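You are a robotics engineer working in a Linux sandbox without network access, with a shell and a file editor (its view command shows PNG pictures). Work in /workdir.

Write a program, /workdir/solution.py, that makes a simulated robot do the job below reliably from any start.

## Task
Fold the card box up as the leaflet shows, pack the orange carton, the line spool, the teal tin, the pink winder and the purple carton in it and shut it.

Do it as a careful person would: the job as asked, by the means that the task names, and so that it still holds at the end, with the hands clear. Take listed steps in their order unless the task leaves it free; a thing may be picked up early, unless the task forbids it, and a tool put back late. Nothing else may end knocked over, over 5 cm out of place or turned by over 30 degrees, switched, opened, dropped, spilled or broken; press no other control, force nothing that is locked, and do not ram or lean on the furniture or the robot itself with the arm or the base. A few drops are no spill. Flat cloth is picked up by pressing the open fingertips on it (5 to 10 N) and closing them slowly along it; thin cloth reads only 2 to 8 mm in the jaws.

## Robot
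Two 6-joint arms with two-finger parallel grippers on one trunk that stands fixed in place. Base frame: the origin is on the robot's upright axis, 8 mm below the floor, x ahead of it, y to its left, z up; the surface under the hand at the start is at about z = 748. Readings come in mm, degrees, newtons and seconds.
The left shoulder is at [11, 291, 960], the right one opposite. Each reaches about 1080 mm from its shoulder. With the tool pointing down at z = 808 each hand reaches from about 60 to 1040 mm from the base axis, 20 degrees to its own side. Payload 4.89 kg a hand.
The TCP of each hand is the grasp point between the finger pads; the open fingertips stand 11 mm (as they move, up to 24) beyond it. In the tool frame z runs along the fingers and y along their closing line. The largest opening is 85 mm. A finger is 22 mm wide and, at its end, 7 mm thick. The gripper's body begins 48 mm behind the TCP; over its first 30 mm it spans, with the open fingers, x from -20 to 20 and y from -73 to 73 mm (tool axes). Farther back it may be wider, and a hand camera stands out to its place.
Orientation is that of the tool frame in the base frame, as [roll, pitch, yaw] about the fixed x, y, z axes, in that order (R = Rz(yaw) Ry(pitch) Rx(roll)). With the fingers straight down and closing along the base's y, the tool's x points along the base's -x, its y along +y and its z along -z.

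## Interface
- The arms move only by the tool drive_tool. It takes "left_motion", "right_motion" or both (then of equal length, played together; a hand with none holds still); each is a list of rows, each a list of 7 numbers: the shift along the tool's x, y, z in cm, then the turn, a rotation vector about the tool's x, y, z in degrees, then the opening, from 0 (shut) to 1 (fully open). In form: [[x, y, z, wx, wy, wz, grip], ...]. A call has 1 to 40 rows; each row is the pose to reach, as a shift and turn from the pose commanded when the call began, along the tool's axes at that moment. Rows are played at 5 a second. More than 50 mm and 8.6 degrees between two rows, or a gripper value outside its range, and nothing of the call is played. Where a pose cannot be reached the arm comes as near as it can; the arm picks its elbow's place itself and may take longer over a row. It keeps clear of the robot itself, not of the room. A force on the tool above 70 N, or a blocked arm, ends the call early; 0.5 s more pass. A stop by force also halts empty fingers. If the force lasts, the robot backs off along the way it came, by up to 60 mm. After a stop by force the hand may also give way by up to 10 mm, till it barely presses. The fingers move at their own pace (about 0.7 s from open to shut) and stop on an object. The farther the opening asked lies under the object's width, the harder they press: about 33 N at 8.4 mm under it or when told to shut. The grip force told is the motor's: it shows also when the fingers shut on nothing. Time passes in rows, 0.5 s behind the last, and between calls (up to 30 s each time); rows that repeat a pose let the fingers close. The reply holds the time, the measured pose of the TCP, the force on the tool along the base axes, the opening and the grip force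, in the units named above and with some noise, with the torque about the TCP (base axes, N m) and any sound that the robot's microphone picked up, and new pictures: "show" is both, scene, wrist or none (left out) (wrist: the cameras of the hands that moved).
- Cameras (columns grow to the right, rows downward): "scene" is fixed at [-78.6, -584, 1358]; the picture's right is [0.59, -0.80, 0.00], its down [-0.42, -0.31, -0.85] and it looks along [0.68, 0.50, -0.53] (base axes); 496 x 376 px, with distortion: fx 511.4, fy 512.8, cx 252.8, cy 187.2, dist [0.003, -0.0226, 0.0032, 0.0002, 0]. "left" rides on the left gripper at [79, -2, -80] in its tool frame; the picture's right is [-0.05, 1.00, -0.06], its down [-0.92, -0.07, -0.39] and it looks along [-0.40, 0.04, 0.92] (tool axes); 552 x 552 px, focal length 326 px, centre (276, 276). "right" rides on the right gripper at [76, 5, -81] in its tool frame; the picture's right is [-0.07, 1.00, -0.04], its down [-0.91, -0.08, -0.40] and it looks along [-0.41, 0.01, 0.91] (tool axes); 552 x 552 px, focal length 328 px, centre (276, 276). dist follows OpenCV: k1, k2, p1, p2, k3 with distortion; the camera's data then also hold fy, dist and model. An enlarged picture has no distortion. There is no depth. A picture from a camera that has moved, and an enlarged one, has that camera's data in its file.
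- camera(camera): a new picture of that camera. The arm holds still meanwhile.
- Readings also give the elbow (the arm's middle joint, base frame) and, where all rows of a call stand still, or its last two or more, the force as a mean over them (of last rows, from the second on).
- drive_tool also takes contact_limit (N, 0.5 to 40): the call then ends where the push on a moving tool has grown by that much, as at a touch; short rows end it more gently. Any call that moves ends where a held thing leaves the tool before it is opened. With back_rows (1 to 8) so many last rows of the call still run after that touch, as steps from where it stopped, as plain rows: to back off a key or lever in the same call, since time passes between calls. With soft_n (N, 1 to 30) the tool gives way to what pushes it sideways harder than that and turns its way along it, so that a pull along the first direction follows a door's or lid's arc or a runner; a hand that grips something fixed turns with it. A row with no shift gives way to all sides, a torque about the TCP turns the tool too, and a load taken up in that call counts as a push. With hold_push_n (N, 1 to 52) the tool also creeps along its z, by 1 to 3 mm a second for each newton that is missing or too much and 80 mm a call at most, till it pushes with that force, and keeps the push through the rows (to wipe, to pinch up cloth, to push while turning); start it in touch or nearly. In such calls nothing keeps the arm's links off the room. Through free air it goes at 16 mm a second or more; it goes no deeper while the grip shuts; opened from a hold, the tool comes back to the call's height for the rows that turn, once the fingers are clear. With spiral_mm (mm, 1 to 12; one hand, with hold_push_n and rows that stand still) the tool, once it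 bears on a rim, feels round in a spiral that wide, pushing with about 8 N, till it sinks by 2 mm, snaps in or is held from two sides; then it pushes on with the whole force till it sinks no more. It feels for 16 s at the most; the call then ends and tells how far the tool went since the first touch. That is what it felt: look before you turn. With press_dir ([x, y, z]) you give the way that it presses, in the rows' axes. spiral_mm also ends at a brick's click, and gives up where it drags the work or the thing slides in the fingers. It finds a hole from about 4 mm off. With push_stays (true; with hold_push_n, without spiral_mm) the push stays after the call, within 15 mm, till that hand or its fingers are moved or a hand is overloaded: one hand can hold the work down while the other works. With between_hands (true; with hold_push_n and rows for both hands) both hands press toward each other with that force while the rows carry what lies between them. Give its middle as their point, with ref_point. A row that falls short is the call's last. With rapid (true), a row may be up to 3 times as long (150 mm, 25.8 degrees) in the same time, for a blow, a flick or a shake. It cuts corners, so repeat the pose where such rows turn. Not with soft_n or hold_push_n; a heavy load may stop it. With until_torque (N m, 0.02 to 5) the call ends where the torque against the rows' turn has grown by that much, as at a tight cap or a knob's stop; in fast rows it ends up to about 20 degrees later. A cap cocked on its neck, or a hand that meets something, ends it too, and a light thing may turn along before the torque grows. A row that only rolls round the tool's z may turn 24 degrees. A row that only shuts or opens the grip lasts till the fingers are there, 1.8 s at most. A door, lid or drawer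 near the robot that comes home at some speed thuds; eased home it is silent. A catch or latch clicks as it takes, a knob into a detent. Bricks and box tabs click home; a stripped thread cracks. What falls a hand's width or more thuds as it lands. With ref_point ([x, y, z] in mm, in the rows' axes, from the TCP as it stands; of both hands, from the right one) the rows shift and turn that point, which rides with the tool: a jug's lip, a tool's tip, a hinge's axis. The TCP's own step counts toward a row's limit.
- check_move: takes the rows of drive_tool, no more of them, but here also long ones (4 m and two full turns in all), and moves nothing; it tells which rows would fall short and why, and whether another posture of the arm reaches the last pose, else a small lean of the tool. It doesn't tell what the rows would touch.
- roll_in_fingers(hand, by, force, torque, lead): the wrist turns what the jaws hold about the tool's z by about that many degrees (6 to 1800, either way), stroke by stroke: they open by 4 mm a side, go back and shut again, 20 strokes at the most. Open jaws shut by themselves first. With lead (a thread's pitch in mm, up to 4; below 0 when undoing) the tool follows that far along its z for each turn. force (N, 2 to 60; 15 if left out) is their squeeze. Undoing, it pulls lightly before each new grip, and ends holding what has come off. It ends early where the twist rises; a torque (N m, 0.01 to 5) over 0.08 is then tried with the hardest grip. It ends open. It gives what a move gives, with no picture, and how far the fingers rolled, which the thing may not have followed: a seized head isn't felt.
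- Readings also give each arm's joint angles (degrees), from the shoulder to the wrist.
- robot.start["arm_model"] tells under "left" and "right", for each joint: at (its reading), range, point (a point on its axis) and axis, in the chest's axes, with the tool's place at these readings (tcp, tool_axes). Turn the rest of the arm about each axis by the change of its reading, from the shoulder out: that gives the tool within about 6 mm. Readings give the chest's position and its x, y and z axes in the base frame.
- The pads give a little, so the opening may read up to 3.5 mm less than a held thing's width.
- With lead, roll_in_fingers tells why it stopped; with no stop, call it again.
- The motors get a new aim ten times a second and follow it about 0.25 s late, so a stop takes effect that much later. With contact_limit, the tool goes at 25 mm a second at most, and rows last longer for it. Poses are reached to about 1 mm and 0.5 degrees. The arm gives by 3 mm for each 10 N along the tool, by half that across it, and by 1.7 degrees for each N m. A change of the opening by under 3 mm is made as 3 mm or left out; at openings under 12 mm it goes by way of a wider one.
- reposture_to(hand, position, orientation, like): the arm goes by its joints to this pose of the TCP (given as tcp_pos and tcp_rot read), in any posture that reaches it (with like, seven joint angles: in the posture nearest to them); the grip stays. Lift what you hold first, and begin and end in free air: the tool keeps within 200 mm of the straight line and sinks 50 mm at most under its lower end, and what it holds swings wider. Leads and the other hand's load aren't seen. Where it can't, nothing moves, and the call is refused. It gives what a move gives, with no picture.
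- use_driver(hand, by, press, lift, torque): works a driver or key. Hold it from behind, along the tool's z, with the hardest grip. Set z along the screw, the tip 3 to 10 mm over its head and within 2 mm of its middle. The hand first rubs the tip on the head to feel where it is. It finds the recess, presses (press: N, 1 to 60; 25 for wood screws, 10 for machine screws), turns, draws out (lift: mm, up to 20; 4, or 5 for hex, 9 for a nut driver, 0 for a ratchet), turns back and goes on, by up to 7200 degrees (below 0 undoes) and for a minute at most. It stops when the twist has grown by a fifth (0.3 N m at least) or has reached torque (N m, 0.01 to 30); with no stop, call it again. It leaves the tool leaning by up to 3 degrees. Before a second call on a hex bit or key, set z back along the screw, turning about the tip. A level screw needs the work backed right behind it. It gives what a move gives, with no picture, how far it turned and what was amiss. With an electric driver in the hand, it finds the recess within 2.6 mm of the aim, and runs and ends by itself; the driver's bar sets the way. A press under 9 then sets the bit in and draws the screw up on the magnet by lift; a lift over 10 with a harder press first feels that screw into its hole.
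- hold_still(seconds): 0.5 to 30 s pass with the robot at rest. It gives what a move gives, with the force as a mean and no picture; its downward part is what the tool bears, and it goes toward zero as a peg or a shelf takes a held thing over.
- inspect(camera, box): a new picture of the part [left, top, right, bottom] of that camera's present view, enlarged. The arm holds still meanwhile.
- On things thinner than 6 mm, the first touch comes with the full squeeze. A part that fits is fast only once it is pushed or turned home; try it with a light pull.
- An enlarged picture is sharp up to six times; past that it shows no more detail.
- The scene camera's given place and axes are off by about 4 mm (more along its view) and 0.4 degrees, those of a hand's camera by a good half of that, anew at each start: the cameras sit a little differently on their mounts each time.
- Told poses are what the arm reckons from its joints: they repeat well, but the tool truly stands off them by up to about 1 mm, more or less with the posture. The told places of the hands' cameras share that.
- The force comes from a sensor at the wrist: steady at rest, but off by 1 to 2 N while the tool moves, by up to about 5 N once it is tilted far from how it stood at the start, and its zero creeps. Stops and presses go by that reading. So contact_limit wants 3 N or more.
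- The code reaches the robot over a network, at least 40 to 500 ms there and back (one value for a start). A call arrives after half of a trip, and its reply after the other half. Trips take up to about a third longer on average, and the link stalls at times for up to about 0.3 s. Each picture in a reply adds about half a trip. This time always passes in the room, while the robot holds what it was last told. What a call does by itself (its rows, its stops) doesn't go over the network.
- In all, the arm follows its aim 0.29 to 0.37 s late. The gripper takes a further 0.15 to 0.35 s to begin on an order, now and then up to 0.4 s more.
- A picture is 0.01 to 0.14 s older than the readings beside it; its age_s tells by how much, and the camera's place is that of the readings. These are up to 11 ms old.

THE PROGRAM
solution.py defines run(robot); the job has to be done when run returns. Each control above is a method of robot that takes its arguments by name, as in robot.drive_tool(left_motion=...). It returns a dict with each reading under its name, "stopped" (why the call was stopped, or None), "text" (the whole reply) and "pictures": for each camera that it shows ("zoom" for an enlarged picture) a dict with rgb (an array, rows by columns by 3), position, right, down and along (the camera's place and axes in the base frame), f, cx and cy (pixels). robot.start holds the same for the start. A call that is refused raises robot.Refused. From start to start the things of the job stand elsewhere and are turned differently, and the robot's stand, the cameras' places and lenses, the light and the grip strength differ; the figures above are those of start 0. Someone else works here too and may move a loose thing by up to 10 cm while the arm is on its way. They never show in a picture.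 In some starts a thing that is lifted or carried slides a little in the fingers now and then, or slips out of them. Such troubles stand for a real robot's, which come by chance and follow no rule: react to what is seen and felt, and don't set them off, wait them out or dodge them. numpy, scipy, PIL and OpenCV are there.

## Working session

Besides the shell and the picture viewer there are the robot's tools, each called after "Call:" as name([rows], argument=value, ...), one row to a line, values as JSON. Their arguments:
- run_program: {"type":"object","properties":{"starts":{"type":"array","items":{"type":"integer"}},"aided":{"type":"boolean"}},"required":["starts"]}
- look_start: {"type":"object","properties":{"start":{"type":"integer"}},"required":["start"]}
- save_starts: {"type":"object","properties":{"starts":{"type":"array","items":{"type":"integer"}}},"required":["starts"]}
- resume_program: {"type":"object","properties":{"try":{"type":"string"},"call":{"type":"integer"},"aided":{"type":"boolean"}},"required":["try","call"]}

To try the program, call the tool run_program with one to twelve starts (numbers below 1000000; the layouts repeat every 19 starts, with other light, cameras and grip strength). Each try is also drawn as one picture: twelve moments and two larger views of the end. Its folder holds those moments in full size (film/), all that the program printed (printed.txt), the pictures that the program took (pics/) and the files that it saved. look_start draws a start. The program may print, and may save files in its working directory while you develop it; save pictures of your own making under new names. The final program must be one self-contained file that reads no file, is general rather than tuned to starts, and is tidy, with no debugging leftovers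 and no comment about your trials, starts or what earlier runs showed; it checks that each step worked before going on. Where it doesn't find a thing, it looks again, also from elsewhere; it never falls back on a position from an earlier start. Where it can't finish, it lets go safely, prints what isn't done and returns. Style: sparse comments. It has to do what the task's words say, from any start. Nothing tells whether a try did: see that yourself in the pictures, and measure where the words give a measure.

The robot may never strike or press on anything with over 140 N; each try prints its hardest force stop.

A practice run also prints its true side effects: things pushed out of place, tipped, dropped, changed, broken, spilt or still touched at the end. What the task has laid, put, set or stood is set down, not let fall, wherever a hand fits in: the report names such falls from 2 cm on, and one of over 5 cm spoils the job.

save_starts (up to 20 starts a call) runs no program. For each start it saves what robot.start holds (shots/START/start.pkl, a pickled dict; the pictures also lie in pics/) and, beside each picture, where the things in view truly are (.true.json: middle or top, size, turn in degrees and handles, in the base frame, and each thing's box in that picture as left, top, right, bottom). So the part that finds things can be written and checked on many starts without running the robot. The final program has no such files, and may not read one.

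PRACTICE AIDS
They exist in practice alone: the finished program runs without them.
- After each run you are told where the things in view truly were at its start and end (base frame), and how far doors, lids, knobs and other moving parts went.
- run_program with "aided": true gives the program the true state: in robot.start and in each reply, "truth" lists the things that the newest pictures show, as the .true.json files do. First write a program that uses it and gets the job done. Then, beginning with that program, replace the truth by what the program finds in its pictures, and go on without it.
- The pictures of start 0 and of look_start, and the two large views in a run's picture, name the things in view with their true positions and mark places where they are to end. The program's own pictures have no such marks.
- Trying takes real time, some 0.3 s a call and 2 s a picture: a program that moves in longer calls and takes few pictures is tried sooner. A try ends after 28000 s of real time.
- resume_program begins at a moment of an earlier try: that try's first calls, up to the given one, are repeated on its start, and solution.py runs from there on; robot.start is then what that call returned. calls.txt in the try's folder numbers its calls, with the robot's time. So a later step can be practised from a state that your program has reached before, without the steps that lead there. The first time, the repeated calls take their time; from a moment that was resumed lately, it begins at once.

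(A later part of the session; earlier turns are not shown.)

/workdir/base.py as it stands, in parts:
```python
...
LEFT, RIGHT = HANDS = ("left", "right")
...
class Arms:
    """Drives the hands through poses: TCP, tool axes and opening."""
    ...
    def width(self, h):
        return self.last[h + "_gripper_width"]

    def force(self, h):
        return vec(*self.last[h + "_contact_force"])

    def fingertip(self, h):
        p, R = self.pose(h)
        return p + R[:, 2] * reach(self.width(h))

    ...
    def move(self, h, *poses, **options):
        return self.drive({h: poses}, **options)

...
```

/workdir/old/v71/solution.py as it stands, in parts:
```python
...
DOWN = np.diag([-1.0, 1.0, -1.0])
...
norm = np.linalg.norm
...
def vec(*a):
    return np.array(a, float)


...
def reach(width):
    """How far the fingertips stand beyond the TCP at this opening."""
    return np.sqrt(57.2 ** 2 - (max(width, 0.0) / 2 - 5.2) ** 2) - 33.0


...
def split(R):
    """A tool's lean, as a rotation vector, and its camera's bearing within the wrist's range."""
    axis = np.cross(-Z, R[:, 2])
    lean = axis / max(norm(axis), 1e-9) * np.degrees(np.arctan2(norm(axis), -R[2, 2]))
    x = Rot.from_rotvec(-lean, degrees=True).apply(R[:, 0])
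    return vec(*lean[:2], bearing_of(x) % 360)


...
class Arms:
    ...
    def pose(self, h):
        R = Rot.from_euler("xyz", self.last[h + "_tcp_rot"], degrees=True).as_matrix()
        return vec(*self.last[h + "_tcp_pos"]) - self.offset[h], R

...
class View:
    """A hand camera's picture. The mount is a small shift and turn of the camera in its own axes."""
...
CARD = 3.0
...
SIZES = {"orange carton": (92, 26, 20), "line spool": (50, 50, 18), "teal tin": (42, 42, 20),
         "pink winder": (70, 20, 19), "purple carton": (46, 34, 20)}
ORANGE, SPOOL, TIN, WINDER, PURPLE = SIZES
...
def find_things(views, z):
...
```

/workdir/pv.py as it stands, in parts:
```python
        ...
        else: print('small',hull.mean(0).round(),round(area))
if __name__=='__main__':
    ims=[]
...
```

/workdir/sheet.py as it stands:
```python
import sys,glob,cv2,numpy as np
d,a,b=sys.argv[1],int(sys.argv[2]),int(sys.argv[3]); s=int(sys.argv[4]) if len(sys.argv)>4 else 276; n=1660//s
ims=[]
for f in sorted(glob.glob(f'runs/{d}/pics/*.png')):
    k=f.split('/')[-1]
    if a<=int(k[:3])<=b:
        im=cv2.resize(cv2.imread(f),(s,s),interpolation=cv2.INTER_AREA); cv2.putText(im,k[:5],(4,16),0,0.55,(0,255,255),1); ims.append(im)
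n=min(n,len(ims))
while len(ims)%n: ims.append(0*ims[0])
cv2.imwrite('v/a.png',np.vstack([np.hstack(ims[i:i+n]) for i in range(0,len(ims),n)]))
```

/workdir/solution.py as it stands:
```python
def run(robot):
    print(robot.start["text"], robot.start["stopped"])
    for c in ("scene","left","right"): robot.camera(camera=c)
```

Call:
resume_program(try="071_start1930", call=190)

```text
start 1930: the program ran to its end; ended at 516 s after 3 calls; force stops 1, the hardest at 70 N; side effects: set box lid is still touched; set box left side is still touched; picture: runs/074_start1930/film.png
truly, at the start (base frame, mm): card box middle [584.0, -9.0, 738.0], turned 88.0 degrees; orange carton middle [690.0, 179.0, 746.0], turned 104.0 degrees; card box inside top [582.0, -9.0, 739.0], turned 88.0 degrees; line spool middle [523.0, -291.0, 746.0], turned 137.0 degrees; teal tin middle [416.0, 201.0, 747.0], turned 23.0 degrees; pink winder middle [650.0, -247.0, 745.0], turned 22.0 degrees; purple carton middle [463.0, -358.0, 746.0], turned 159.0 degrees; card box right back ear middle [510.0, 104.0, 738.0], turned to 0.0 degrees (shut 90.0, open 0.0); card box right side middle [588.0, 101.0, 738.0], turned to 0.0 degrees (shut 90.0, open 0.0); card box right lid wing middle [434.0, 97.0, 738.0], turned to 0.0 degrees (shut 90.0, open 0.0); card box right front ear middle [667.0, 98.0, 738.0], turned to 0.0 degrees (shut 90.0, open 0.0); card box back wall middle [506.0, -7.0, 738.0], turned to -0.0 degrees (shut 90.0, open 0.0); card box lid middle [433.0, -4.0, 738.0], turned to -0.0 degrees (shut 90.0, open 0.0); card box front wall middle [662.0, -12.0, 738.0], turned to -0.0 degrees (shut 90.0, open 0.0); card box wall top middle [684.0, -13.0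, 738.0], turned to -0.0 degrees (shut 90.0, open 0.0); card box inner wall middle [706.0, -13.0, 738.0], turned to 0.0 degrees (shut 90.0, open 0.0)
truly, at the end (base frame, mm): card box middle [592.0, -24.0, 797.0], turned 43.0 degrees; orange carton middle [707.0, 228.0, 746.0], turned 104.0 degrees; card box inside top [591.0, -23.0, 795.0], turned 43.0 degrees; line spool middle [523.0, -291.0, 746.0], turned 137.0 degrees; teal tin middle [412.0, 219.0, 747.0], turned 23.0 degrees; pink winder middle [658.0, -254.0, 745.0], turned 23.0 degrees; purple carton middle [463.0, -358.0, 746.0], turned 159.0 degrees; card box left side middle [512.0, -73.0, 798.0], turned to 89.4 degrees (shut 90.0, open 0.0); card box lid middle [526.0, 45.0, 738.0], turned to 0.0 degrees (shut 90.0, open 0.0); card box left back ear middle [526.0, -56.0, 743.0], turned to 92.6 degrees (shut 90.0, open 0.0); card box right lid wing middle [598.0, 116.0, 738.0], turned to 0.3 degrees (shut 90.0, open 0.0); card box left front ear middle [531.0, -59.0, 854.0], turned to 89.5 degrees (shut 90.0, open 0.0); card box lid flap middle [479.0, 95.0, 738.0], turned to 0.1 degrees (shut 90.0, open 0.0); card box right back ear middle [627.0, 39.0, 744.0], turned to 94.4 degrees (shut 90.0, open 0.0); card box back wall middle [576.0, -8.0, 738.0], turned to 86.5 degrees (shut 90.0, open 0.0); card box left lid wing middle [451.0, -22.0, 738.0], turned to 0.1 degrees (shut 90.0, open 0.0)
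truly, parts that move: card box right back ear turns from 90 (shut) to 0 (open) degrees: 0 at the start, -71.1 to 169.7 on the way, 94.4 at the end; card box right side turns from 90 (shut) to 0 (open) degrees: 0 at the start, 0 to 158.1 on the way, 92 at the end; card box right lid wing turns from 90 (shut) to 0 (open) degrees: 0 at the start, 0 to 0.3 on the way, 0.3 at the end; card box right front ear turns from 90 (shut) to 0 (open) degrees: 0 at the start, -71.1 to 169 on the way, 89.5 at the end; card box back wall turns from 90 (shut) to 0 (open) degrees: -0 at the start, -0.1 to 86.5 on the way, 86.5 at the end; card box lid turns from 90 (shut) to 0 (open) degrees: -0 at the start, -0 to 0.1 on the way, 0 at the end; card box front wall turns from 90 (shut) to 0 (open) degrees: -0 at the start, -0.1 to 91.8 on the way, 89.2 at the end; card box wall top turns from 90 (shut) to 0 (open) degrees: -0 at the start, -0 to 97.2 on the way, 88.7 at the end
time: 515.7
left_tcp_pos: [555.3, 73.7, 750.8]
left_tcp_rot: [-179.9, 19.8, 44.9]
left_contact_force: [-3.9, 1.4, 12.9]
left_mean force: [-4.2, 1.59, 13.34]
left_ft_torque: [-0.11, 0.01, 0.01]
left_gripper_width: 67.7
left_finger_force: 6.0
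left_joint angles: [15.1, 37.6, 0.0, 102.4, 129.7, 72.9, -121.5]
left_elbow: [308.8, 345.9, 1297.3]
right_tcp_pos: [502.8, -63.8, 795.9]
right_tcp_rot: [179.9, 52.9, 134.4]
right_contact_force: [2.4, -6.3, 4.0]
right_mean force: [2.05, -6.69, 3.86]
right_ft_torque: [-0.46, -0.3, -0.24]
right_gripper_width: 3.3
right_finger_force: 16.6
right_joint angles: [44.7, 40.3, 0.0, 110.5, 150.6, 142.9, 90.3]
right_elbow: [250.1, -222.0, 1284.1]
right joints allow a turn about the tool's z of: [80.0, -260.0]
chest position: [-0.2, -0.2, 960.1]
chest axes: [[1.0, 0.0, 0.0004], [0.0, 1.0, 0.0002], [-0.0004, -0.0002, 1.0]]
stops so far: 1, the hardest at 70 N None
```

```bash
cd /workdir && python3 - <<'E'
import glob,cv2,numpy as np
rows=[]
for r in ('074','073'):
    fs=sorted(glob.glob(f'runs/{r}_start1930/pics/*.png'))[-3:]; print(fs)
    rows.append(np.hstack([cv2.resize(cv2.imread(f),(660 if 'scene' in f else 500,500)) for f in fs]))
cv2.imwrite('v/a.png',np.vstack(rows))
E
grep -A14 "travel<hold_lid<raise_back" runs/046_start14/log.txt | cut -c1-150; grep -hE " [lr]\[[^ ]* F\[[^ ]* w(3[7-9]|4[0-7]|5[6-9]|[6-7][0-9])" runs/0{3,4,5,6}*/log.txt | cut -c1-140 | head -40
```

```text
['runs/074_start1930/pics/236_scene.png', 'runs/074_start1930/pics/237_left.png', 'runs/074_start1930/pics/238_right.png']
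['runs/073_start1930/pics/237_scene.png', 'runs/073_start1930/pics/238_left.png', 'runs/073_start1930/pics/239_right.png']
167 t475 travel<hold_lid<raise_back L[35.1,148.2,34.5] F[0,-0,-1] w30.0/0
168 t478 hold_lid<raise_back L[35.1,150.7,19.9] F[1,-0,-1] w30.0/0
169 t479 lower<press<hold_lid L[34.8,151.8,13.9] F[0,-1,-0] w30.0/0
170 t482 press<hold_lid<raise_back L[35.0,151.1,6.1] F[-6,8,45] w31.9/11
171 t486 travel<pinch<raise_back l[35.1,151.1,6.1] F[-6,8,45] w31.9/10 R[-92.3,-7.6,51.6] F[-0,-0,0] w30.0/0
172 t490 lower<pinch<raise_back l[35.2,151.1,6.1] F[-6,8,45] w31.9/10 R[-91.7,14.4,13.2] F[0,-1,0] w30.0/0
173 t492 pinch<raise_back l[35.2,151.1,6.1] F[-6,8,45] w31.9/10 R[-91.3,15.0,12.4] F[3,0,0] w2.9/26
174 t498 raise_back l[36.5,148.8,-2.1] F[1,-1,21] w40.4/12 R[-91.9,73.4,45.2] F[-4,-5,5] w3.1/26
175 t500 raise_back l[36.7,147.6,-1.6] F[0,-4,21] w39.6/11 R[-89.8,35.7,39.5] F[2,8,0] w2.9/26
176 t503 let_go<raise_back l[36.7,147.6,-1.6] F[0,-5,20] w39.6/11 R[-90.0,36.0,39.9] F[0,1,1] w30.0/0
177 t504 let_go<raise_back l[36.7,147.6,-1.6] F[1,-4,20] w40.0/10 R[-91.0,42.2,83.8] F[-0,-0,0] w30.0/0
178 t507 release<raise_back L[37.1,152.1,51.1] F[0,-1,-1] w55.6/0
179 t510 travel<rest<lay_down L[169.5,300.4,169.6] F[-0,-0,0] w0.0/22
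180 t516 travel<lay_down<locate R[-19.3,35.0,59.2] F[0,-0,0] w0.0/25
181 t519 lay_down<locate<raise_back R[-20.0,34.7,3.3] F[-0,-0,1] w0.0/26
146 t405 prise<raise_front l[1.4,21.3,7.9] F[-4,5,36] w56.0/11 R[1.6,-134.2,33.2] F[-1,-14,11] w0.0/12 lean 1.5,-0.3
147 t407 prise<raise_front l[1.5,21.3,7.9] F[-4,5,36] w56.0/11 R[0.2,-158.4,37.0] F[-0,0,0] w0.0/17 lean 0.1,-0.2
148 t408 raise_front l[1.6,21.4,7.9] F[-4,4,36] w56.0/11 R[0.4,-155.4,2.8] F[-0,-0,1] w0.0/16
149 t414 raise_front l[1.7,21.3,7.9] F[-4,4,36] w56.0/11 R[0.1,-56.8,64.9] F[1,-2,2] w0.0/12
150 t416 raise_front l[1.6,21.3,7.9] F[-3,4,35] w56.0/11 R[0.3,-35.4,49.6] F[-0,-4,11] w0.0/12
151 t418 raise_front l[1.7,21.3,7.9] F[-4,5,36] w56.0/10 R[-0.7,-123.4,75.3] F[-0,0,1] w0.0/17
174 t498 raise_back l[36.5,148.8,-2.1] F[1,-1,21] w40.4/12 R[-91.9,73.4,45.2] F[-4,-5,5] w3.1/26
175 t500 raise_back l[36.7,147.6,-1.6] F[0,-4,21] w39.6/11 R[-89.8,35.7,39.5] F[2,8,0] w2.9/26
176 t503 let_go<raise_back l[36.7,147.6,-1.6] F[0,-5,20] w39.6/11 R[-90.0,36.0,39.9] F[0,1,1] w30.0/0
177 t504 let_go<raise_back l[36.7,147.6,-1.6] F[1,-4,20] w40.0/10 R[-91.0,42.2,83.8] F[-0,-0,0] w30.0/0
129 t378 prise<raise_front l[1.7,21.1,8.0] F[-5,1,48] w56.4/14 R[0.6,-133.3,30.7] F[1,-8,4] w0.0/14 lean 1.6,-0.1
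130 t380 prise<raise_front l[1.7,21.1,8.0] F[-6,1,49] w56.4/15 R[-0.2,-159.0,36.1] F[1,0,0] w0.0/18 lean 0.2,-0.0
131 t381 raise_front l[1.7,21.1,8.0] F[-6,0,49] w56.4/15 R[-0.3,-156.2,2.8] F[0,1,1] w0.0/19
```

View /workdir/v/a.png

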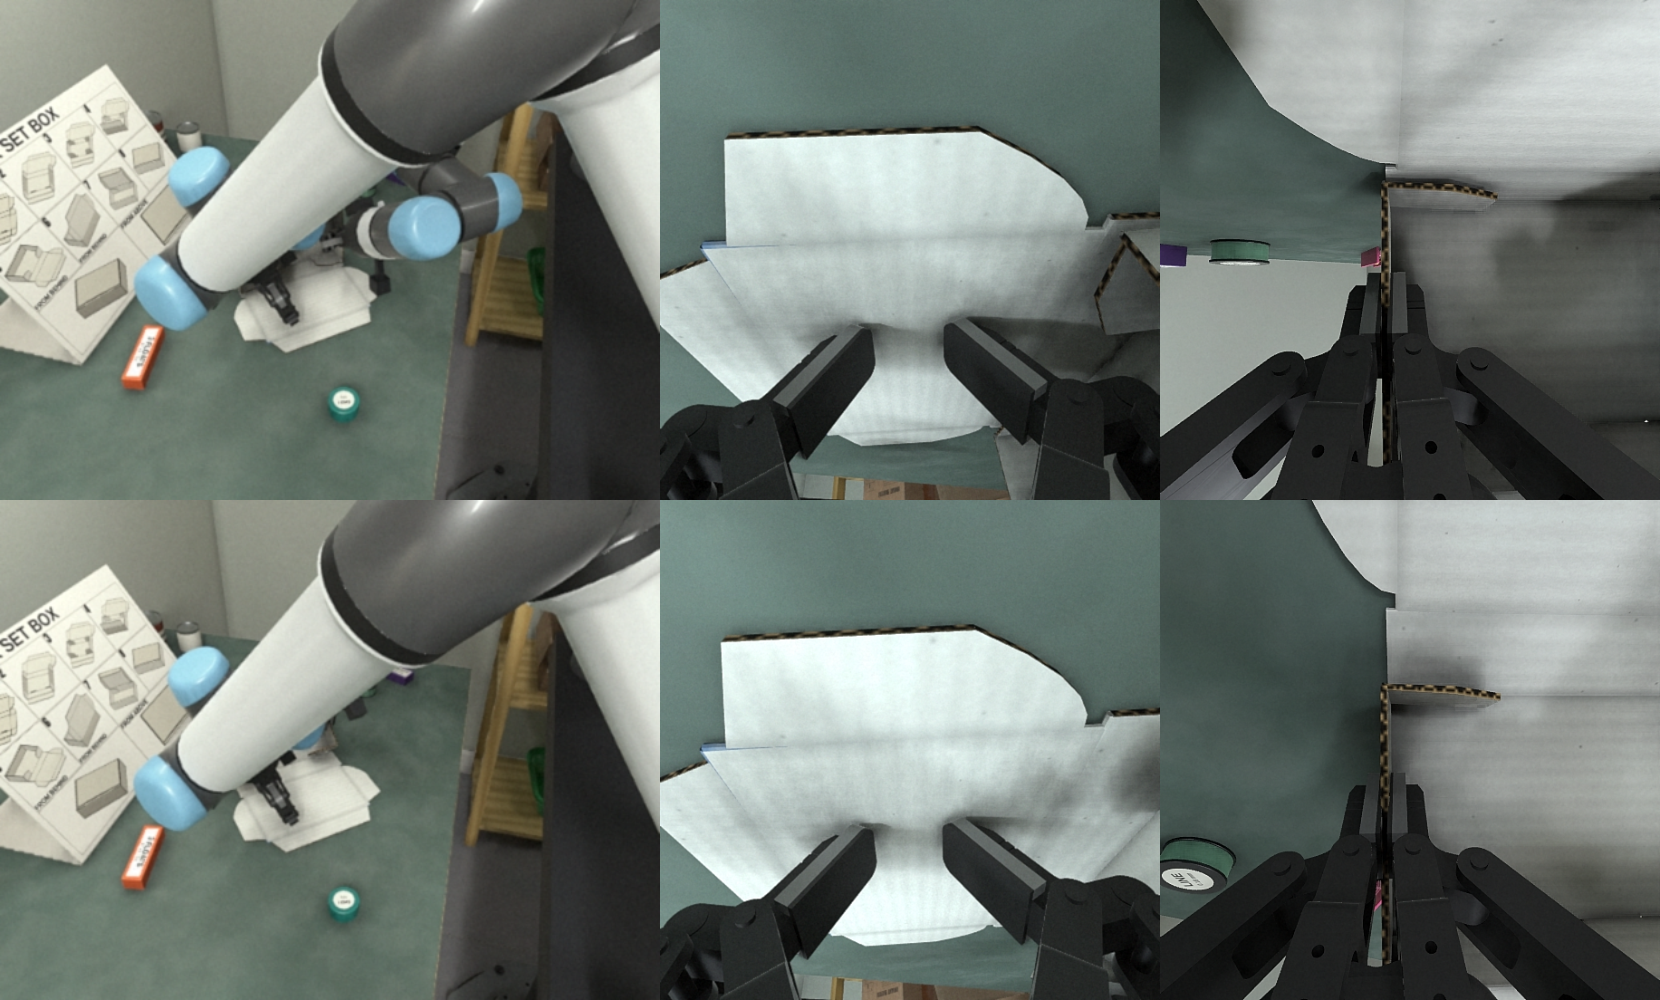

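```bash
cd /workdir && python3 sheet.py 071_start1930 111 143 400; sed -n 84,118p runs/071_start1930/calls.txt | awk '{printf "%s %.1f; ", $1, $2-p; p=$2}'; echo; grep -h "passed its limit" runs/0*/printed.txt | cut -c1-90 | sort | uniq -c; grep -l "passed its limit" runs/0*/printed.txt; grep -B3 -A1 "passed its limit" runs/0{39,45,46,54,55,57,67}*/log.txt | cut -c1-190 | head -40
```

```text
84 244.2; 85 1.5; 86 2.3; 87 1.5; 88 1.9; 89 1.3; 90 1.1; 91 1.2; 92 2.9; 93 1.9; 94 3.3; 95 2.2; 96 2.1; 97 2.0; 98 1.9; 99 2.5; 100 2.0; 101 2.3; 102 1.5; 103 1.8; 104 1.3; 105 1.1; 106 0.9; 107 3.6; 108 1.5; 109 1.7; 110 3.9; 111 3.2; 112 3.6; 113 2.3; 114 2.5; 115 3.2; 116 1.3; 117 6.3; 118 2.3; 
      1 Setback: stopped in row 12 (right hand): the force on the tool passed its limit at 70 N (t
      1 Setback: stopped in row 5 (right hand): the force on the tool passed its limit at 70 N (th
      1 Setback: stopped in row 7 (left hand): the force on the tool passed its limit at 70 N (the
      1 missed 178 roll_front () stopped in row 6 (right hand): the force on the tool passed its l
      1 missed 303 pack ('line spool',) stopped in row 13 (right hand): the force on the tool pass
      1 missed 303 pack ('line spool',) stopped in row 14 (right hand): the force on the tool pass
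runs/039_start1/printed.txt
runs/043_start1/printed.txt
runs/044_start1/printed.txt
runs/056_start1901/printed.txt
runs/068_start1917/printed.txt
runs/071_start1930/printed.txt
runs/039_start1/log.txt-176 t585 roll_front L[-0.4,-24.3,10.1] F[-0,2,1] w0.0/33 r[1.6,-60.1,39.2] F[-3,-6,27] w0.0/33
runs/039_start1/log.txt-177 t588 roll_front L[0.0,-33.8,9.2] F[-0,18,0] w0.0/33 r[1.6,-62.6,39.1] F[-3,-13,25] w0.0/33
runs/039_start1/log.txt-178 t590 roll_front L[0.2,-42.0,8.6] F[1,-0,0] w0.0/34
runs/039_start1/log.txt:   ! heard: click, click / stops so far: 1, the hardest at 70 N / stopped in row 6 (right hand): the force on the tool passed its limit at 70 N (the readings are from
runs/039_start1/log.txt:   MISSED 178 roll_front () stopped in row 6 (right hand): the force on the tool passed its limit at 70 N (the readings are from after the stop); the commanded pose i
runs/039_start1/log.txt-179 t592 retreat L[-0.1,-42.0,8.5] F[1,2,0] w8.0/0
```

View /workdir/v/a.png

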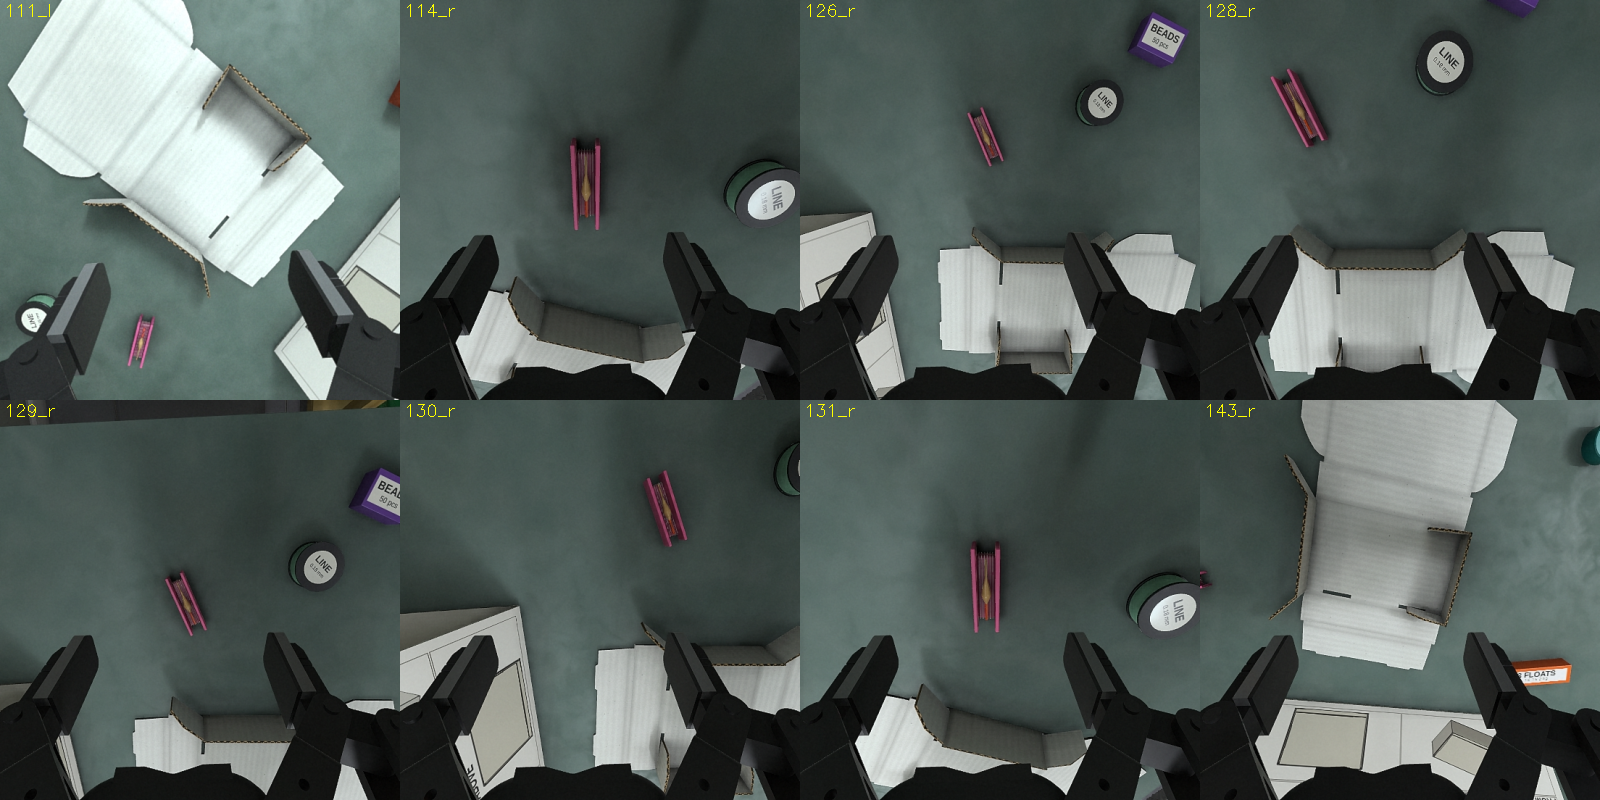

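```bash
cd /workdir && cat base.py > solution.py && cat >> solution.py <<'E'

def run(robot):
    a = Arms(robot); h = RIGHT
    p, R, w = a.cmd[h]; print(p, w, a.last["right_finger_force"], a.fingertip(h))
    w -= 3.7
    for step in [3] * 10 + [1.5] * 6:
        try: a.move(h, (p - 41 * Z, R, w), step=step, contact_limit=5)
        except Missed: pass
        print(step, str(a.last["stopped"])[:75], a.fingertip(h)[2].round(1), a.force(h), a.width(h), a.last["right_finger_force"])
        a.move(h, (p, R, w), step=12, wait=1)
E
```

```text
(no output)
```

Call:
resume_program(try="071_start1930", call=91)

```text
start 1930: the program ran to its end; ended at 339 s after 32 calls; force stops 1, the hardest at 70 N; side effects: none; picture: runs/075_start1930/film.png
truly, at the start (base frame, mm): card box middle [584.0, -9.0, 738.0], turned 88.0 degrees; orange carton middle [690.0, 179.0, 746.0], turned 104.0 degrees; card box inside top [582.0, -9.0, 739.0], turned 88.0 degrees; line spool middle [523.0, -291.0, 746.0], turned 137.0 degrees; teal tin middle [416.0, 201.0, 747.0], turned 23.0 degrees; pink winder middle [650.0, -247.0, 745.0], turned 22.0 degrees; purple carton middle [463.0, -358.0, 746.0], turned 159.0 degrees; card box right back ear middle [510.0, 104.0, 738.0], turned to 0.0 degrees (shut 90.0, open 0.0); card box right side middle [588.0, 101.0, 738.0], turned to 0.0 degrees (shut 90.0, open 0.0); card box right lid wing middle [434.0, 97.0, 738.0], turned to 0.0 degrees (shut 90.0, open 0.0); card box right front ear middle [667.0, 98.0, 738.0], turned to 0.0 degrees (shut 90.0, open 0.0); card box back wall middle [506.0, -7.0, 738.0], turned to -0.0 degrees (shut 90.0, open 0.0); card box lid middle [433.0, -4.0, 738.0], turned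 to -0.0 degrees (shut 90.0, open 0.0); card box front wall middle [662.0, -12.0, 738.0], turned to -0.0 degrees (shut 90.0, open 0.0); card box wall top middle [684.0, -13.0, 738.0], turned to -0.0 degrees (shut 90.0, open 0.0); card box inner wall middle [706.0, -13.0, 738.0], turned to 0.0 degrees (shut 90.0, open 0.0)
truly, at the end (base frame, mm): card box middle [588.0, -9.0, 738.0], turned 88.0 degrees; orange carton middle [707.0, 228.0, 746.0], turned 104.0 degrees; card box inside top [586.0, -9.0, 739.0], turned 88.0 degrees; line spool middle [523.0, -291.0, 746.0], turned 137.0 degrees; teal tin middle [412.0, 219.0, 747.0], turned 23.0 degrees; pink winder middle [659.0, -252.0, 745.0], turned 22.0 degrees; card box left front ear middle [658.0, -117.0, 757.0], turned to -40.0 degrees (shut 90.0, open 0.0); card box left side middle [585.0, -99.0, 757.0], turned to 93.5 degrees (shut 90.0, open 0.0); card box left back ear middle [512.0, -110.0, 757.0], turned to -40.0 degrees (shut 90.0, open 0.0); card box front wall middle [666.0, -12.0, 738.0], turned to 0.0 degrees (shut 90.0, open 0.0); card box wall top middle [689.0, -13.0, 738.0], turned to -0.0 degrees (shut 90.0, open 0.0); card box inner wall middle [710.0, -14.0, 738.0], turned to -0.0 degrees (shut 90.0, open 0.0); card box right lid wing middle [438.0, 98.0, 738.0], turned to 0.0 degrees (shut 90.0, open 0.0); card box right side middle [591.0, 82.0, 757.0], turned to 92.4 degrees (shut 90.0, open 0.0); card box right back ear middle [537.0, 62.0, 756.0], turned to 95.1 degrees (shut 90.0, open 0.0); card box back wall middle [510.0, -6.0, 738.0], turned to 0.0 degrees (shut 90.0, open 0.0)
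truly, parts that move: card box right back ear turns from 90 (shut) to 0 (open) degrees: 0 at the start, -71.1 to 169.7 on the way, 95.1 at the end; card box right side turns from 90 (shut) to 0 (open) degrees: 0 at the start, 0 to 158.1 on the way, 92.4 at the end; card box right lid wing turns from 90 (shut) to 0 (open) degrees: 0 at the start, 0 to 0 on the way, 0 at the end; card box right front ear turns from 90 (shut) to 0 (open) degrees: 0 at the start, -71.1 to 169 on the way, 94.7 at the end; card box back wall turns from 90 (shut) to 0 (open) degrees: -0 at the start, -0 to -0 on the way, 0 at the end; card box lid turns from 90 (shut) to 0 (open) degrees: -0 at the start, -0 to -0 on the way, -0 at the end; card box front wall turns from 90 (shut) to 0 (open) degrees: -0 at the start, -0 to -0 on the way, 0 at the end; card box wall top turns from 90 (shut) to 0 (open) degrees: -0 at the start, -0 to -0 on the way, -0 at the end
[ 657.2 -252.3  805.6] 19.2 18.4 [ 657.2        -252.3         781.56948185]
3 stopped in row 12 (right hand): the force on the tool passed its limit at 7 752.6 [-0.4 -0.2  0.3] 19.2 0.1
3 stopped in row 12 (right hand): the force on the tool changed by as much as 754.2 [-0.4 -0.1  1.7] 15.5 0.0
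3 stopped in row 12 (right hand): the force on the tool changed by as much as 754.3 [ 0.  -0.7  0.7] 15.5 0.4
3 stopped in row 11 (right hand): the force on the tool changed by as much as 754.2 [ 0.2 -0.7  0.8] 15.5 0.0
3 stopped in row 12 (right hand): the force on the tool changed by as much as 754.3 [-0.2  0.   0.4] 15.5 0.6
3 stopped in row 12 (right hand): the force on the tool changed by as much as 754.1 [-0.3 -0.6  0.7] 15.5 0.0
3 stopped in row 11 (right hand): the force on the tool changed by as much as 754.2 [ 0.  -0.6  0.6] 15.5 0.1
3 stopped in row 11 (right hand): the force on the tool changed by as much as 754.1 [-0.1 -0.7  1.1] 15.5 0.1
3 stopped in row 12 (right hand): the force on the tool changed by as much as 754.3 [ 0.  -0.4  1.4] 15.5 0.1
3 stopped in row 12 (right hand): the force on the tool changed by as much as 754.1 [-0.1 -0.7  1. ] 15.5 0.0
1.5 stopped in row 22 (right hand): the force on the tool changed by as much as 754.1 [ 0.5 -0.5  0.6] 15.5 0.1
1.5 stopped in row 22 (right hand): the force on the tool changed by as much as 754.2 [ 0.  -0.2  1. ] 15.5 0.0
1.5 stopped in row 22 (right hand): the force on the tool changed by as much as 754.2 [0.1 0.2 1.1] 15.5 0.1
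1.5 stopped in row 22 (right hand): the force on the tool changed by as much as 754.1 [ 0.1 -0.5  1.3] 15.5 0.1
1.5 stopped in row 22 (right hand): the force on the tool changed by as much as 754.4 [-0.1 -0.5  1.4] 15.5 0.1
1.5 stopped in row 22 (right hand): the force on the tool changed by as much as 754.2 [-0.5 -0.2  1.3] 15.5 0.6
```

```bash
cd /workdir && ./mk final && cat > hs.py <<'E'
import glob,json,sys,pickle,os
from multiprocessing import Pool
from solution import *
def load(d):
    M={}
    for h in HANDS:
        j=json.load(open(f'{d}/pics/000_{h}.json')); M[h]=np.array([j[k] for k in('right','down','along')])@DOWN
    out=[]
    for f in sorted(glob.glob(d+'/pics/*.png')):
        h=f.split('_')[-1][:-4]
        if h not in HANDS: continue
        j=json.load(open(f[:-3]+'json')); A=np.array([j[k] for k in('right','down','along')]); R=A.T@M[h]
        j['rgb']=cv2.imread(f)[...,::-1].copy(); v=View(j,(vec(*j['position'])-R@vec(78,0,-80),R)); v.file=f; out.append(v)
    return out
def one(d):
    V=load(d); z=np.array([v.eye[2] for v in V]); table=np.median(z[12:][z[12:]>1020])-310; res=[]
    for i,v in enumerate(V[:-1]):
        if i>len(V)-45 and abs(z[i]-table-156)<9 and abs(z[i-1]-z[i]-10)<8 and z[i+1]>table+290 and v.pose[1][2,2]<-0.99:
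            p,R=v.pose; pre=find_things([V[i-1]],table)
            if not pre: continue
            name=min(pre,key=lambda n:norm(pre[n].foot-V[i-1].pose[0]))
            below=p-(reach(SIZES[name][1])+7)*Z; held=find_things([v],below[2]).get(name)
            k=i+1
            if k+3<len(V) and z[k+1]>table+420: k+=3
            aft=find_things([V[k]],table+CARD).get(name)
            res.append((v.file,V[k].file,name,held and ((held.foot-below)@R[:,0],held.doubt),aft and (norm((aft.foot-below)[:2]),aft.doubt,aft.scale/pre[name].scale)))
    return res
if __name__=='__main__':
    ds=[d for d in sorted(glob.glob('runs/0*')) if int(d[5:8])>=47 and not os.path.exists(d+'/log.txt') and len(glob.glob(d+'/pics/*.png'))>40 and int(d[5:8]) not in range(58,67) and int(d[5:8]) not in range(72,76)]
    R=sum(Pool(6).map(one,ds),[]); pickle.dump(R,open('hs.pkl','wb')); print(len(ds),'runs')
    for n in SIZES:
        r=[x for x in R if x[2]==n]
        print(n,len(r),'held unseen',sum(not x[3] for x in r),'offs',np.round(sorted(x[3][0] for x in r if x[3]))[[0,1,-2,-1]] if sum(bool(x[3]) for x in r)>1 else '', '| after unseen',sum(not x[4] for x in r),'dist',np.round(sorted(x[4][0] for x in r if x[4]))[-3:],'doubt',np.round(sorted(x[4][1] for x in r if x[4]),2)[-3:],'scale',np.round(sorted(x[4][2] for x in r if x[4]),3)[[0,1,-2,-1]])
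    bad=[x for x in R if not x[4]]; ims=[]
    for x in bad:
        im=cv2.imread(x[1])[60:390,110:440].copy(); cv2.putText(im,x[1][5:].replace('pics/','')[:-4]+' '+x[2][:4],(3,14),0,.45,(0,255,255),1); ims.append(im)
    while len(ims)%5: ims.append(0*ims[0])
    cv2.imwrite('v/a.png',np.vstack([np.hstack(ims[i:i+5]) for i in range(0,len(ims),5)]))
E
python3 hs.py
```

```text
54 runs
orange carton 53 held unseen 0 offs [-6. -5.  7.  8.] | after unseen 0 dist [8. 8. 9.] doubt [0.33 0.35 0.38] scale [0.975 0.985 1.036 1.036]
line spool 53 held unseen 0 offs [-5. -5.  7.  9.] | after unseen 0 dist [10. 12. 12.] doubt [0.36 0.37 0.4 ] scale [0.987 0.987 1.042 1.044]
teal tin 56 held unseen 3 offs [-4. -4.  8.  9.] | after unseen 3 dist [10. 10. 10.] doubt [0.42 0.43 0.44] scale [0.984 0.989 1.039 1.049]
pink winder 56 held unseen 3 offs [-7. -3.  8.  8.] | after unseen 3 dist [10. 10. 15.] doubt [0.42 0.43 0.54] scale [0.98  0.993 1.062 1.078]
purple carton 55 held unseen 7 offs [-6. -6.  8.  9.] | after unseen 1 dist [ 8. 11. 49.] doubt [0.41 0.41 0.45] scale [0.917 0.923 1.051 1.051]
```

View /workdir/v/a.png

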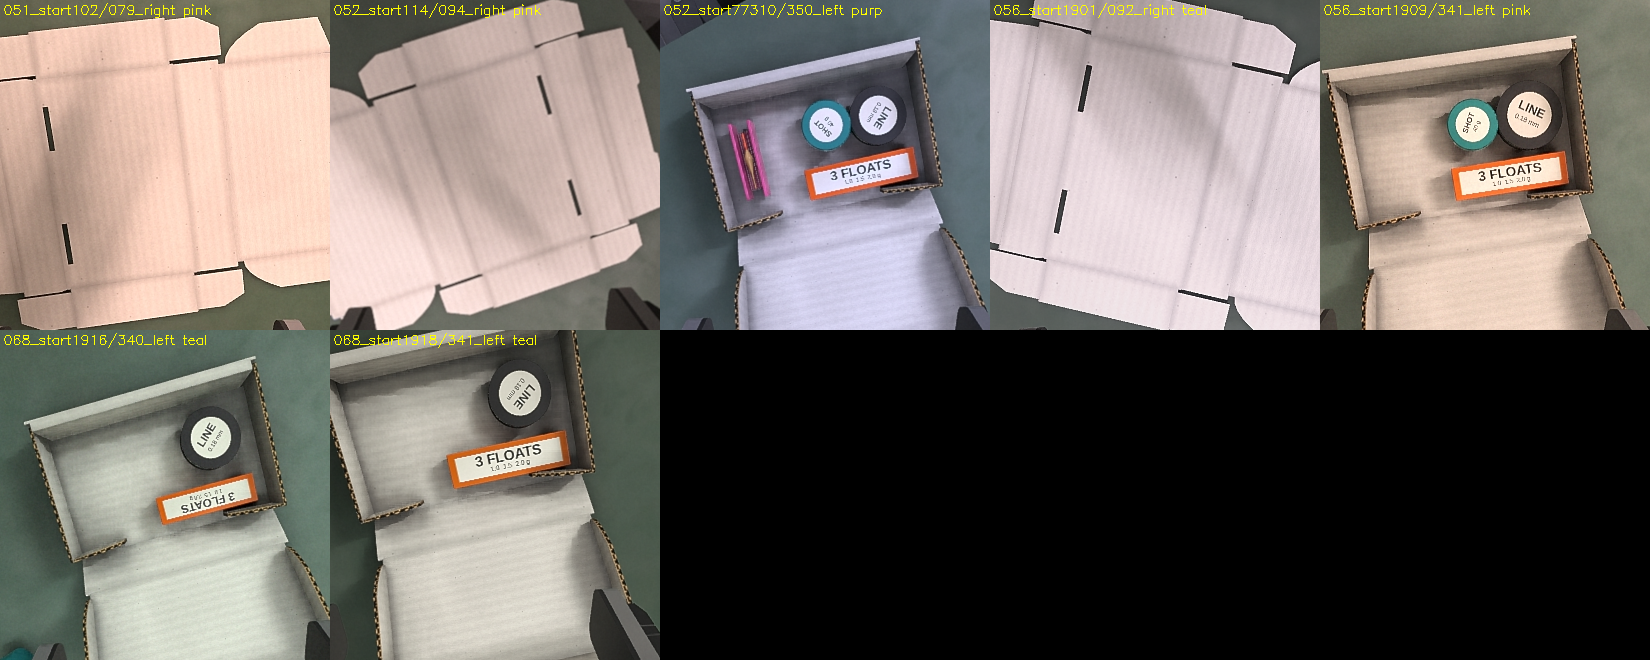

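```bash
cd /workdir && md5sum solution.py && python3 - <<'E'
from hs import *
V={v.file.split('/')[-1][:-4]:v for v in load('runs/071_start1926')}; table=736.5
def show(k,z,n):
    v=V[k]; p,R=v.pose; t=find_things([v],z).get(n)
    print(k,n,t and (t.foot.round(),'off %.0f'%((t.foot-p)@R[:,0]),'yaw %.0f scale %.3f doubt %.2f'%(t.yaw,t.scale,t.doubt)))
show('314_right',table,ORANGE); show('319_right',V['319_right'].pose[0][2]-reach(26)-7,ORANGE)
for k in '324_right 328_right 339_right 352_left 357_left 369_left 381_right 384_left'.split(): show(k,table+3,ORANGE)
show('371_right',table,PURPLE)
for k in '381_right 384_left'.split(): show(k,table+3,PURPLE)
R=pickle.load(open('hs.pkl','rb'))
for x in R:
    if x[4] and (x[4][0]>13 or abs(x[4][2]-1.01)>0.045): print(x)
E
sed -n 255,285p runs/071_start1926/calls.txt | awk '{printf "%s %.1f; ", $1, $2-p; p=$2}'; grep -h -A14 "== step 12" runs/067_start13/log.txt | cut -c1-120
```

```text
1d8d8c31fae0d9bf3a2208dca7c54e7d  solution.py
314_right orange carton (array([ 647., -255.,  736.]), 'off -8', 'yaw 81 scale 1.054 doubt 0.23')
319_right orange carton (array([682.,   3., 784.]), 'off 33', 'yaw 90 scale 1.011 doubt 0.92')
324_right orange carton None
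328_right orange carton None
339_right orange carton None
352_left orange carton None
357_left orange carton None
369_left orange carton None
381_right orange carton (array([688.,  55., 740.]), 'off -22', 'yaw 91 scale 1.035 doubt 0.33')
384_left orange carton (array([685.,  57., 740.]), 'off -45', 'yaw 91 scale 1.034 doubt 0.20')
371_right purple carton (array([ 878., -230.,  736.]), 'off -7', 'yaw 174 scale 1.049 doubt 0.26')
381_right purple carton (array([694., 124., 740.]), 'off 6', 'yaw 89 scale 1.100 doubt 0.42')
384_left purple carton None
('runs/051_start106/pics/353_right.png', 'runs/051_start106/pics/358_right.png', 'purple carton', (np.float64(2.604897557318468), np.float64(0.1013488914035448)), (np.float64(4.834410909919582), np.float64(0.10843660903476053), 0.9347222278461362))
('runs/051_start108/pics/341_right.png', 'runs/051_start108/pics/346_right.png', 'pink winder', (np.float64(0.8825773130645144), np.float64(0.5209979078895463)), (np.float64(15.171269904820983), np.float64(0.1528879577743273), 1.0413010826257827))
('runs/051_start108/pics/378_right.png', 'runs/051_start108/pics/383_right.png', 'purple carton', None, (np.float64(6.720678825705335), np.float64(0.2315743513233729), 0.963591685149744))
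('runs/052_start113/pics/334_right.png', 'runs/052_start113/pics/339_right.png', 'pink winder', (np.float64(7.5603474939364315), np.float64(0.6513868313785137)), (np.float64(2.4989724385336785), np.float64(0.22703506110257515), 1.0615351784015357))
('runs/052_start512345/pics/334_right.png', 'runs/052_start512345/pics/340_right.png', 'pink winder', (np.float64(7.35412655421984), np.float64(0.9751441334860692)), (np.float64(5.651459948743938), np.float64(0.28934005240730265), 1.0588855398553436))
('runs/052_start512345/pics/348_left.png', 'runs/052_start512345/pics/351_left.png', 'purple carton', None, (np.float64(48.65690051788738), np.float64(0.35617681528397244), 1.00631927741953))
('runs/056_start1901/pics/373_right.png', 'runs/056_start1901/pics/378_right.png', 'purple carton', (np.float64(2.9127132589498865), np.float64(0.21778282022950557)), (np.float64(2.8172446582383897), np.float64(0.12811883303236396), 0.9167735133024995))
('runs/056_start1906/pics/345_right.png', 'runs/056_start1906/pics/351_right.png', 'purple carton', (np.float64(-5.683193735848844), np.float64(0.24947721318294752)), (np.float64(3.2802585215666924), np.float64(0.20248375094027465), 0.9230403104675267))
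('runs/068_start1913/pics/347_right.png', 'runs/068_start1913/pics/352_right.png', 'purple carton', (np.float64(0.0691434186957427), np.float64(0.18667562516864142)), (np.float64(3.7594506606464355), np.float64(0.20565541044259866), 0.9490584306314237))
('runs/071_start1922/pics/321_right.png', 'runs/071_start1922/pics/326_right.png', 'pink winder', (np.float64(-0.2785113175446319), np.float64(0.7702658380524559)), (np.float64(8.112427527437683), np.float64(0.37595413340918704), 1.0780253566872524))
('runs/071_start1927/pics/319_right.png', 'runs/071_start1927/pics/324_right.png', 'pink winder', (np.float64(2.01727225365347), np.float64(0.5885454710153849)), (np.float64(8.719823576615743), np.float64(0.11633341920790631), 1.0592925753407274))
255 762.7; 256 7.1; 257 2.7; 258 2.4; 259 5.1; 260 2.0; 261 1.5; 262 2.6; 263 5.1; 264 2.3; 265 2.4; 266 2.3; 267 1.5; 268 3.4; 269 1.5; 270 3.7; 271 1.6; 272 1.9; 273 3.8; 274 3.9; 275 3.9; 276 5.6; 277 4.7; 278 2.3; 279 2.4; 280 1.7; 281 1.4; 282 5.3; 283 1.2; 284 3.7; 285 1.6; == step 12 pack the orange carton call 237
238 t668 travel<rest<hover R[280.1,39.8,168.4] F[0,0,0] w0.0/24
239 t672 travel<look<hover L[-268.4,138.1,74.9] F[-1,0,-0] w84.7/0 | BW=34 LBE=92 LFE=89 LLW=93 LS=90 LF=64 RBE=92 RLW=9
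   things 
240 t673 grasp<put_in<pack L[-268.3,138.3,44.5] F[-1,1,-0] w46.7/0
241 t676 lower<grasp<put_in L[-268.6,138.8,6.7] F[-1,0,-0] w46.7/0
242 t678 grasp<put_in<pack L[-268.3,138.6,6.9] F[-1,0,-1] w26.1/15
243 t679 carry<carry<grasp L[-268.4,138.5,53.9] F[-1,1,-1] w26.1/16
244 t685 carry<carry<put_in L[-31.5,35.5,53.5] F[-1,0,-1] w26.1/15 | BW=34 FW=89 IW=89 LBE=92 LFE=89 LLW=93 LS=90 RBE=92
   things oran[-32,36,57 y0 e0,-1]
245 t686 set_down<put_in<pack L[-31.4,34.5,48.2] F[-1,0,-0] w26.1/15
246 t689 set_down<put_in<pack L[-31.0,34.9,9.1] F[-2,-1,3] w26.1/15
247 t691 set_down<put_in<pack L[-31.1,34.8,8.7] F[-1,1,-0] w31.9/0
248 t692 set_down<put_in<pack L[-31.3,34.3,63.6] F[-1,0,-1] w31.9/0
249 t697 travel<look<look_down L[-25.0,75.1,202.3] F[-1,-0,-1] w85.3/0 | BW=34 IW=89 LBE=92 LLW=93 LS=90 LF=64 RBE=92 RL
```

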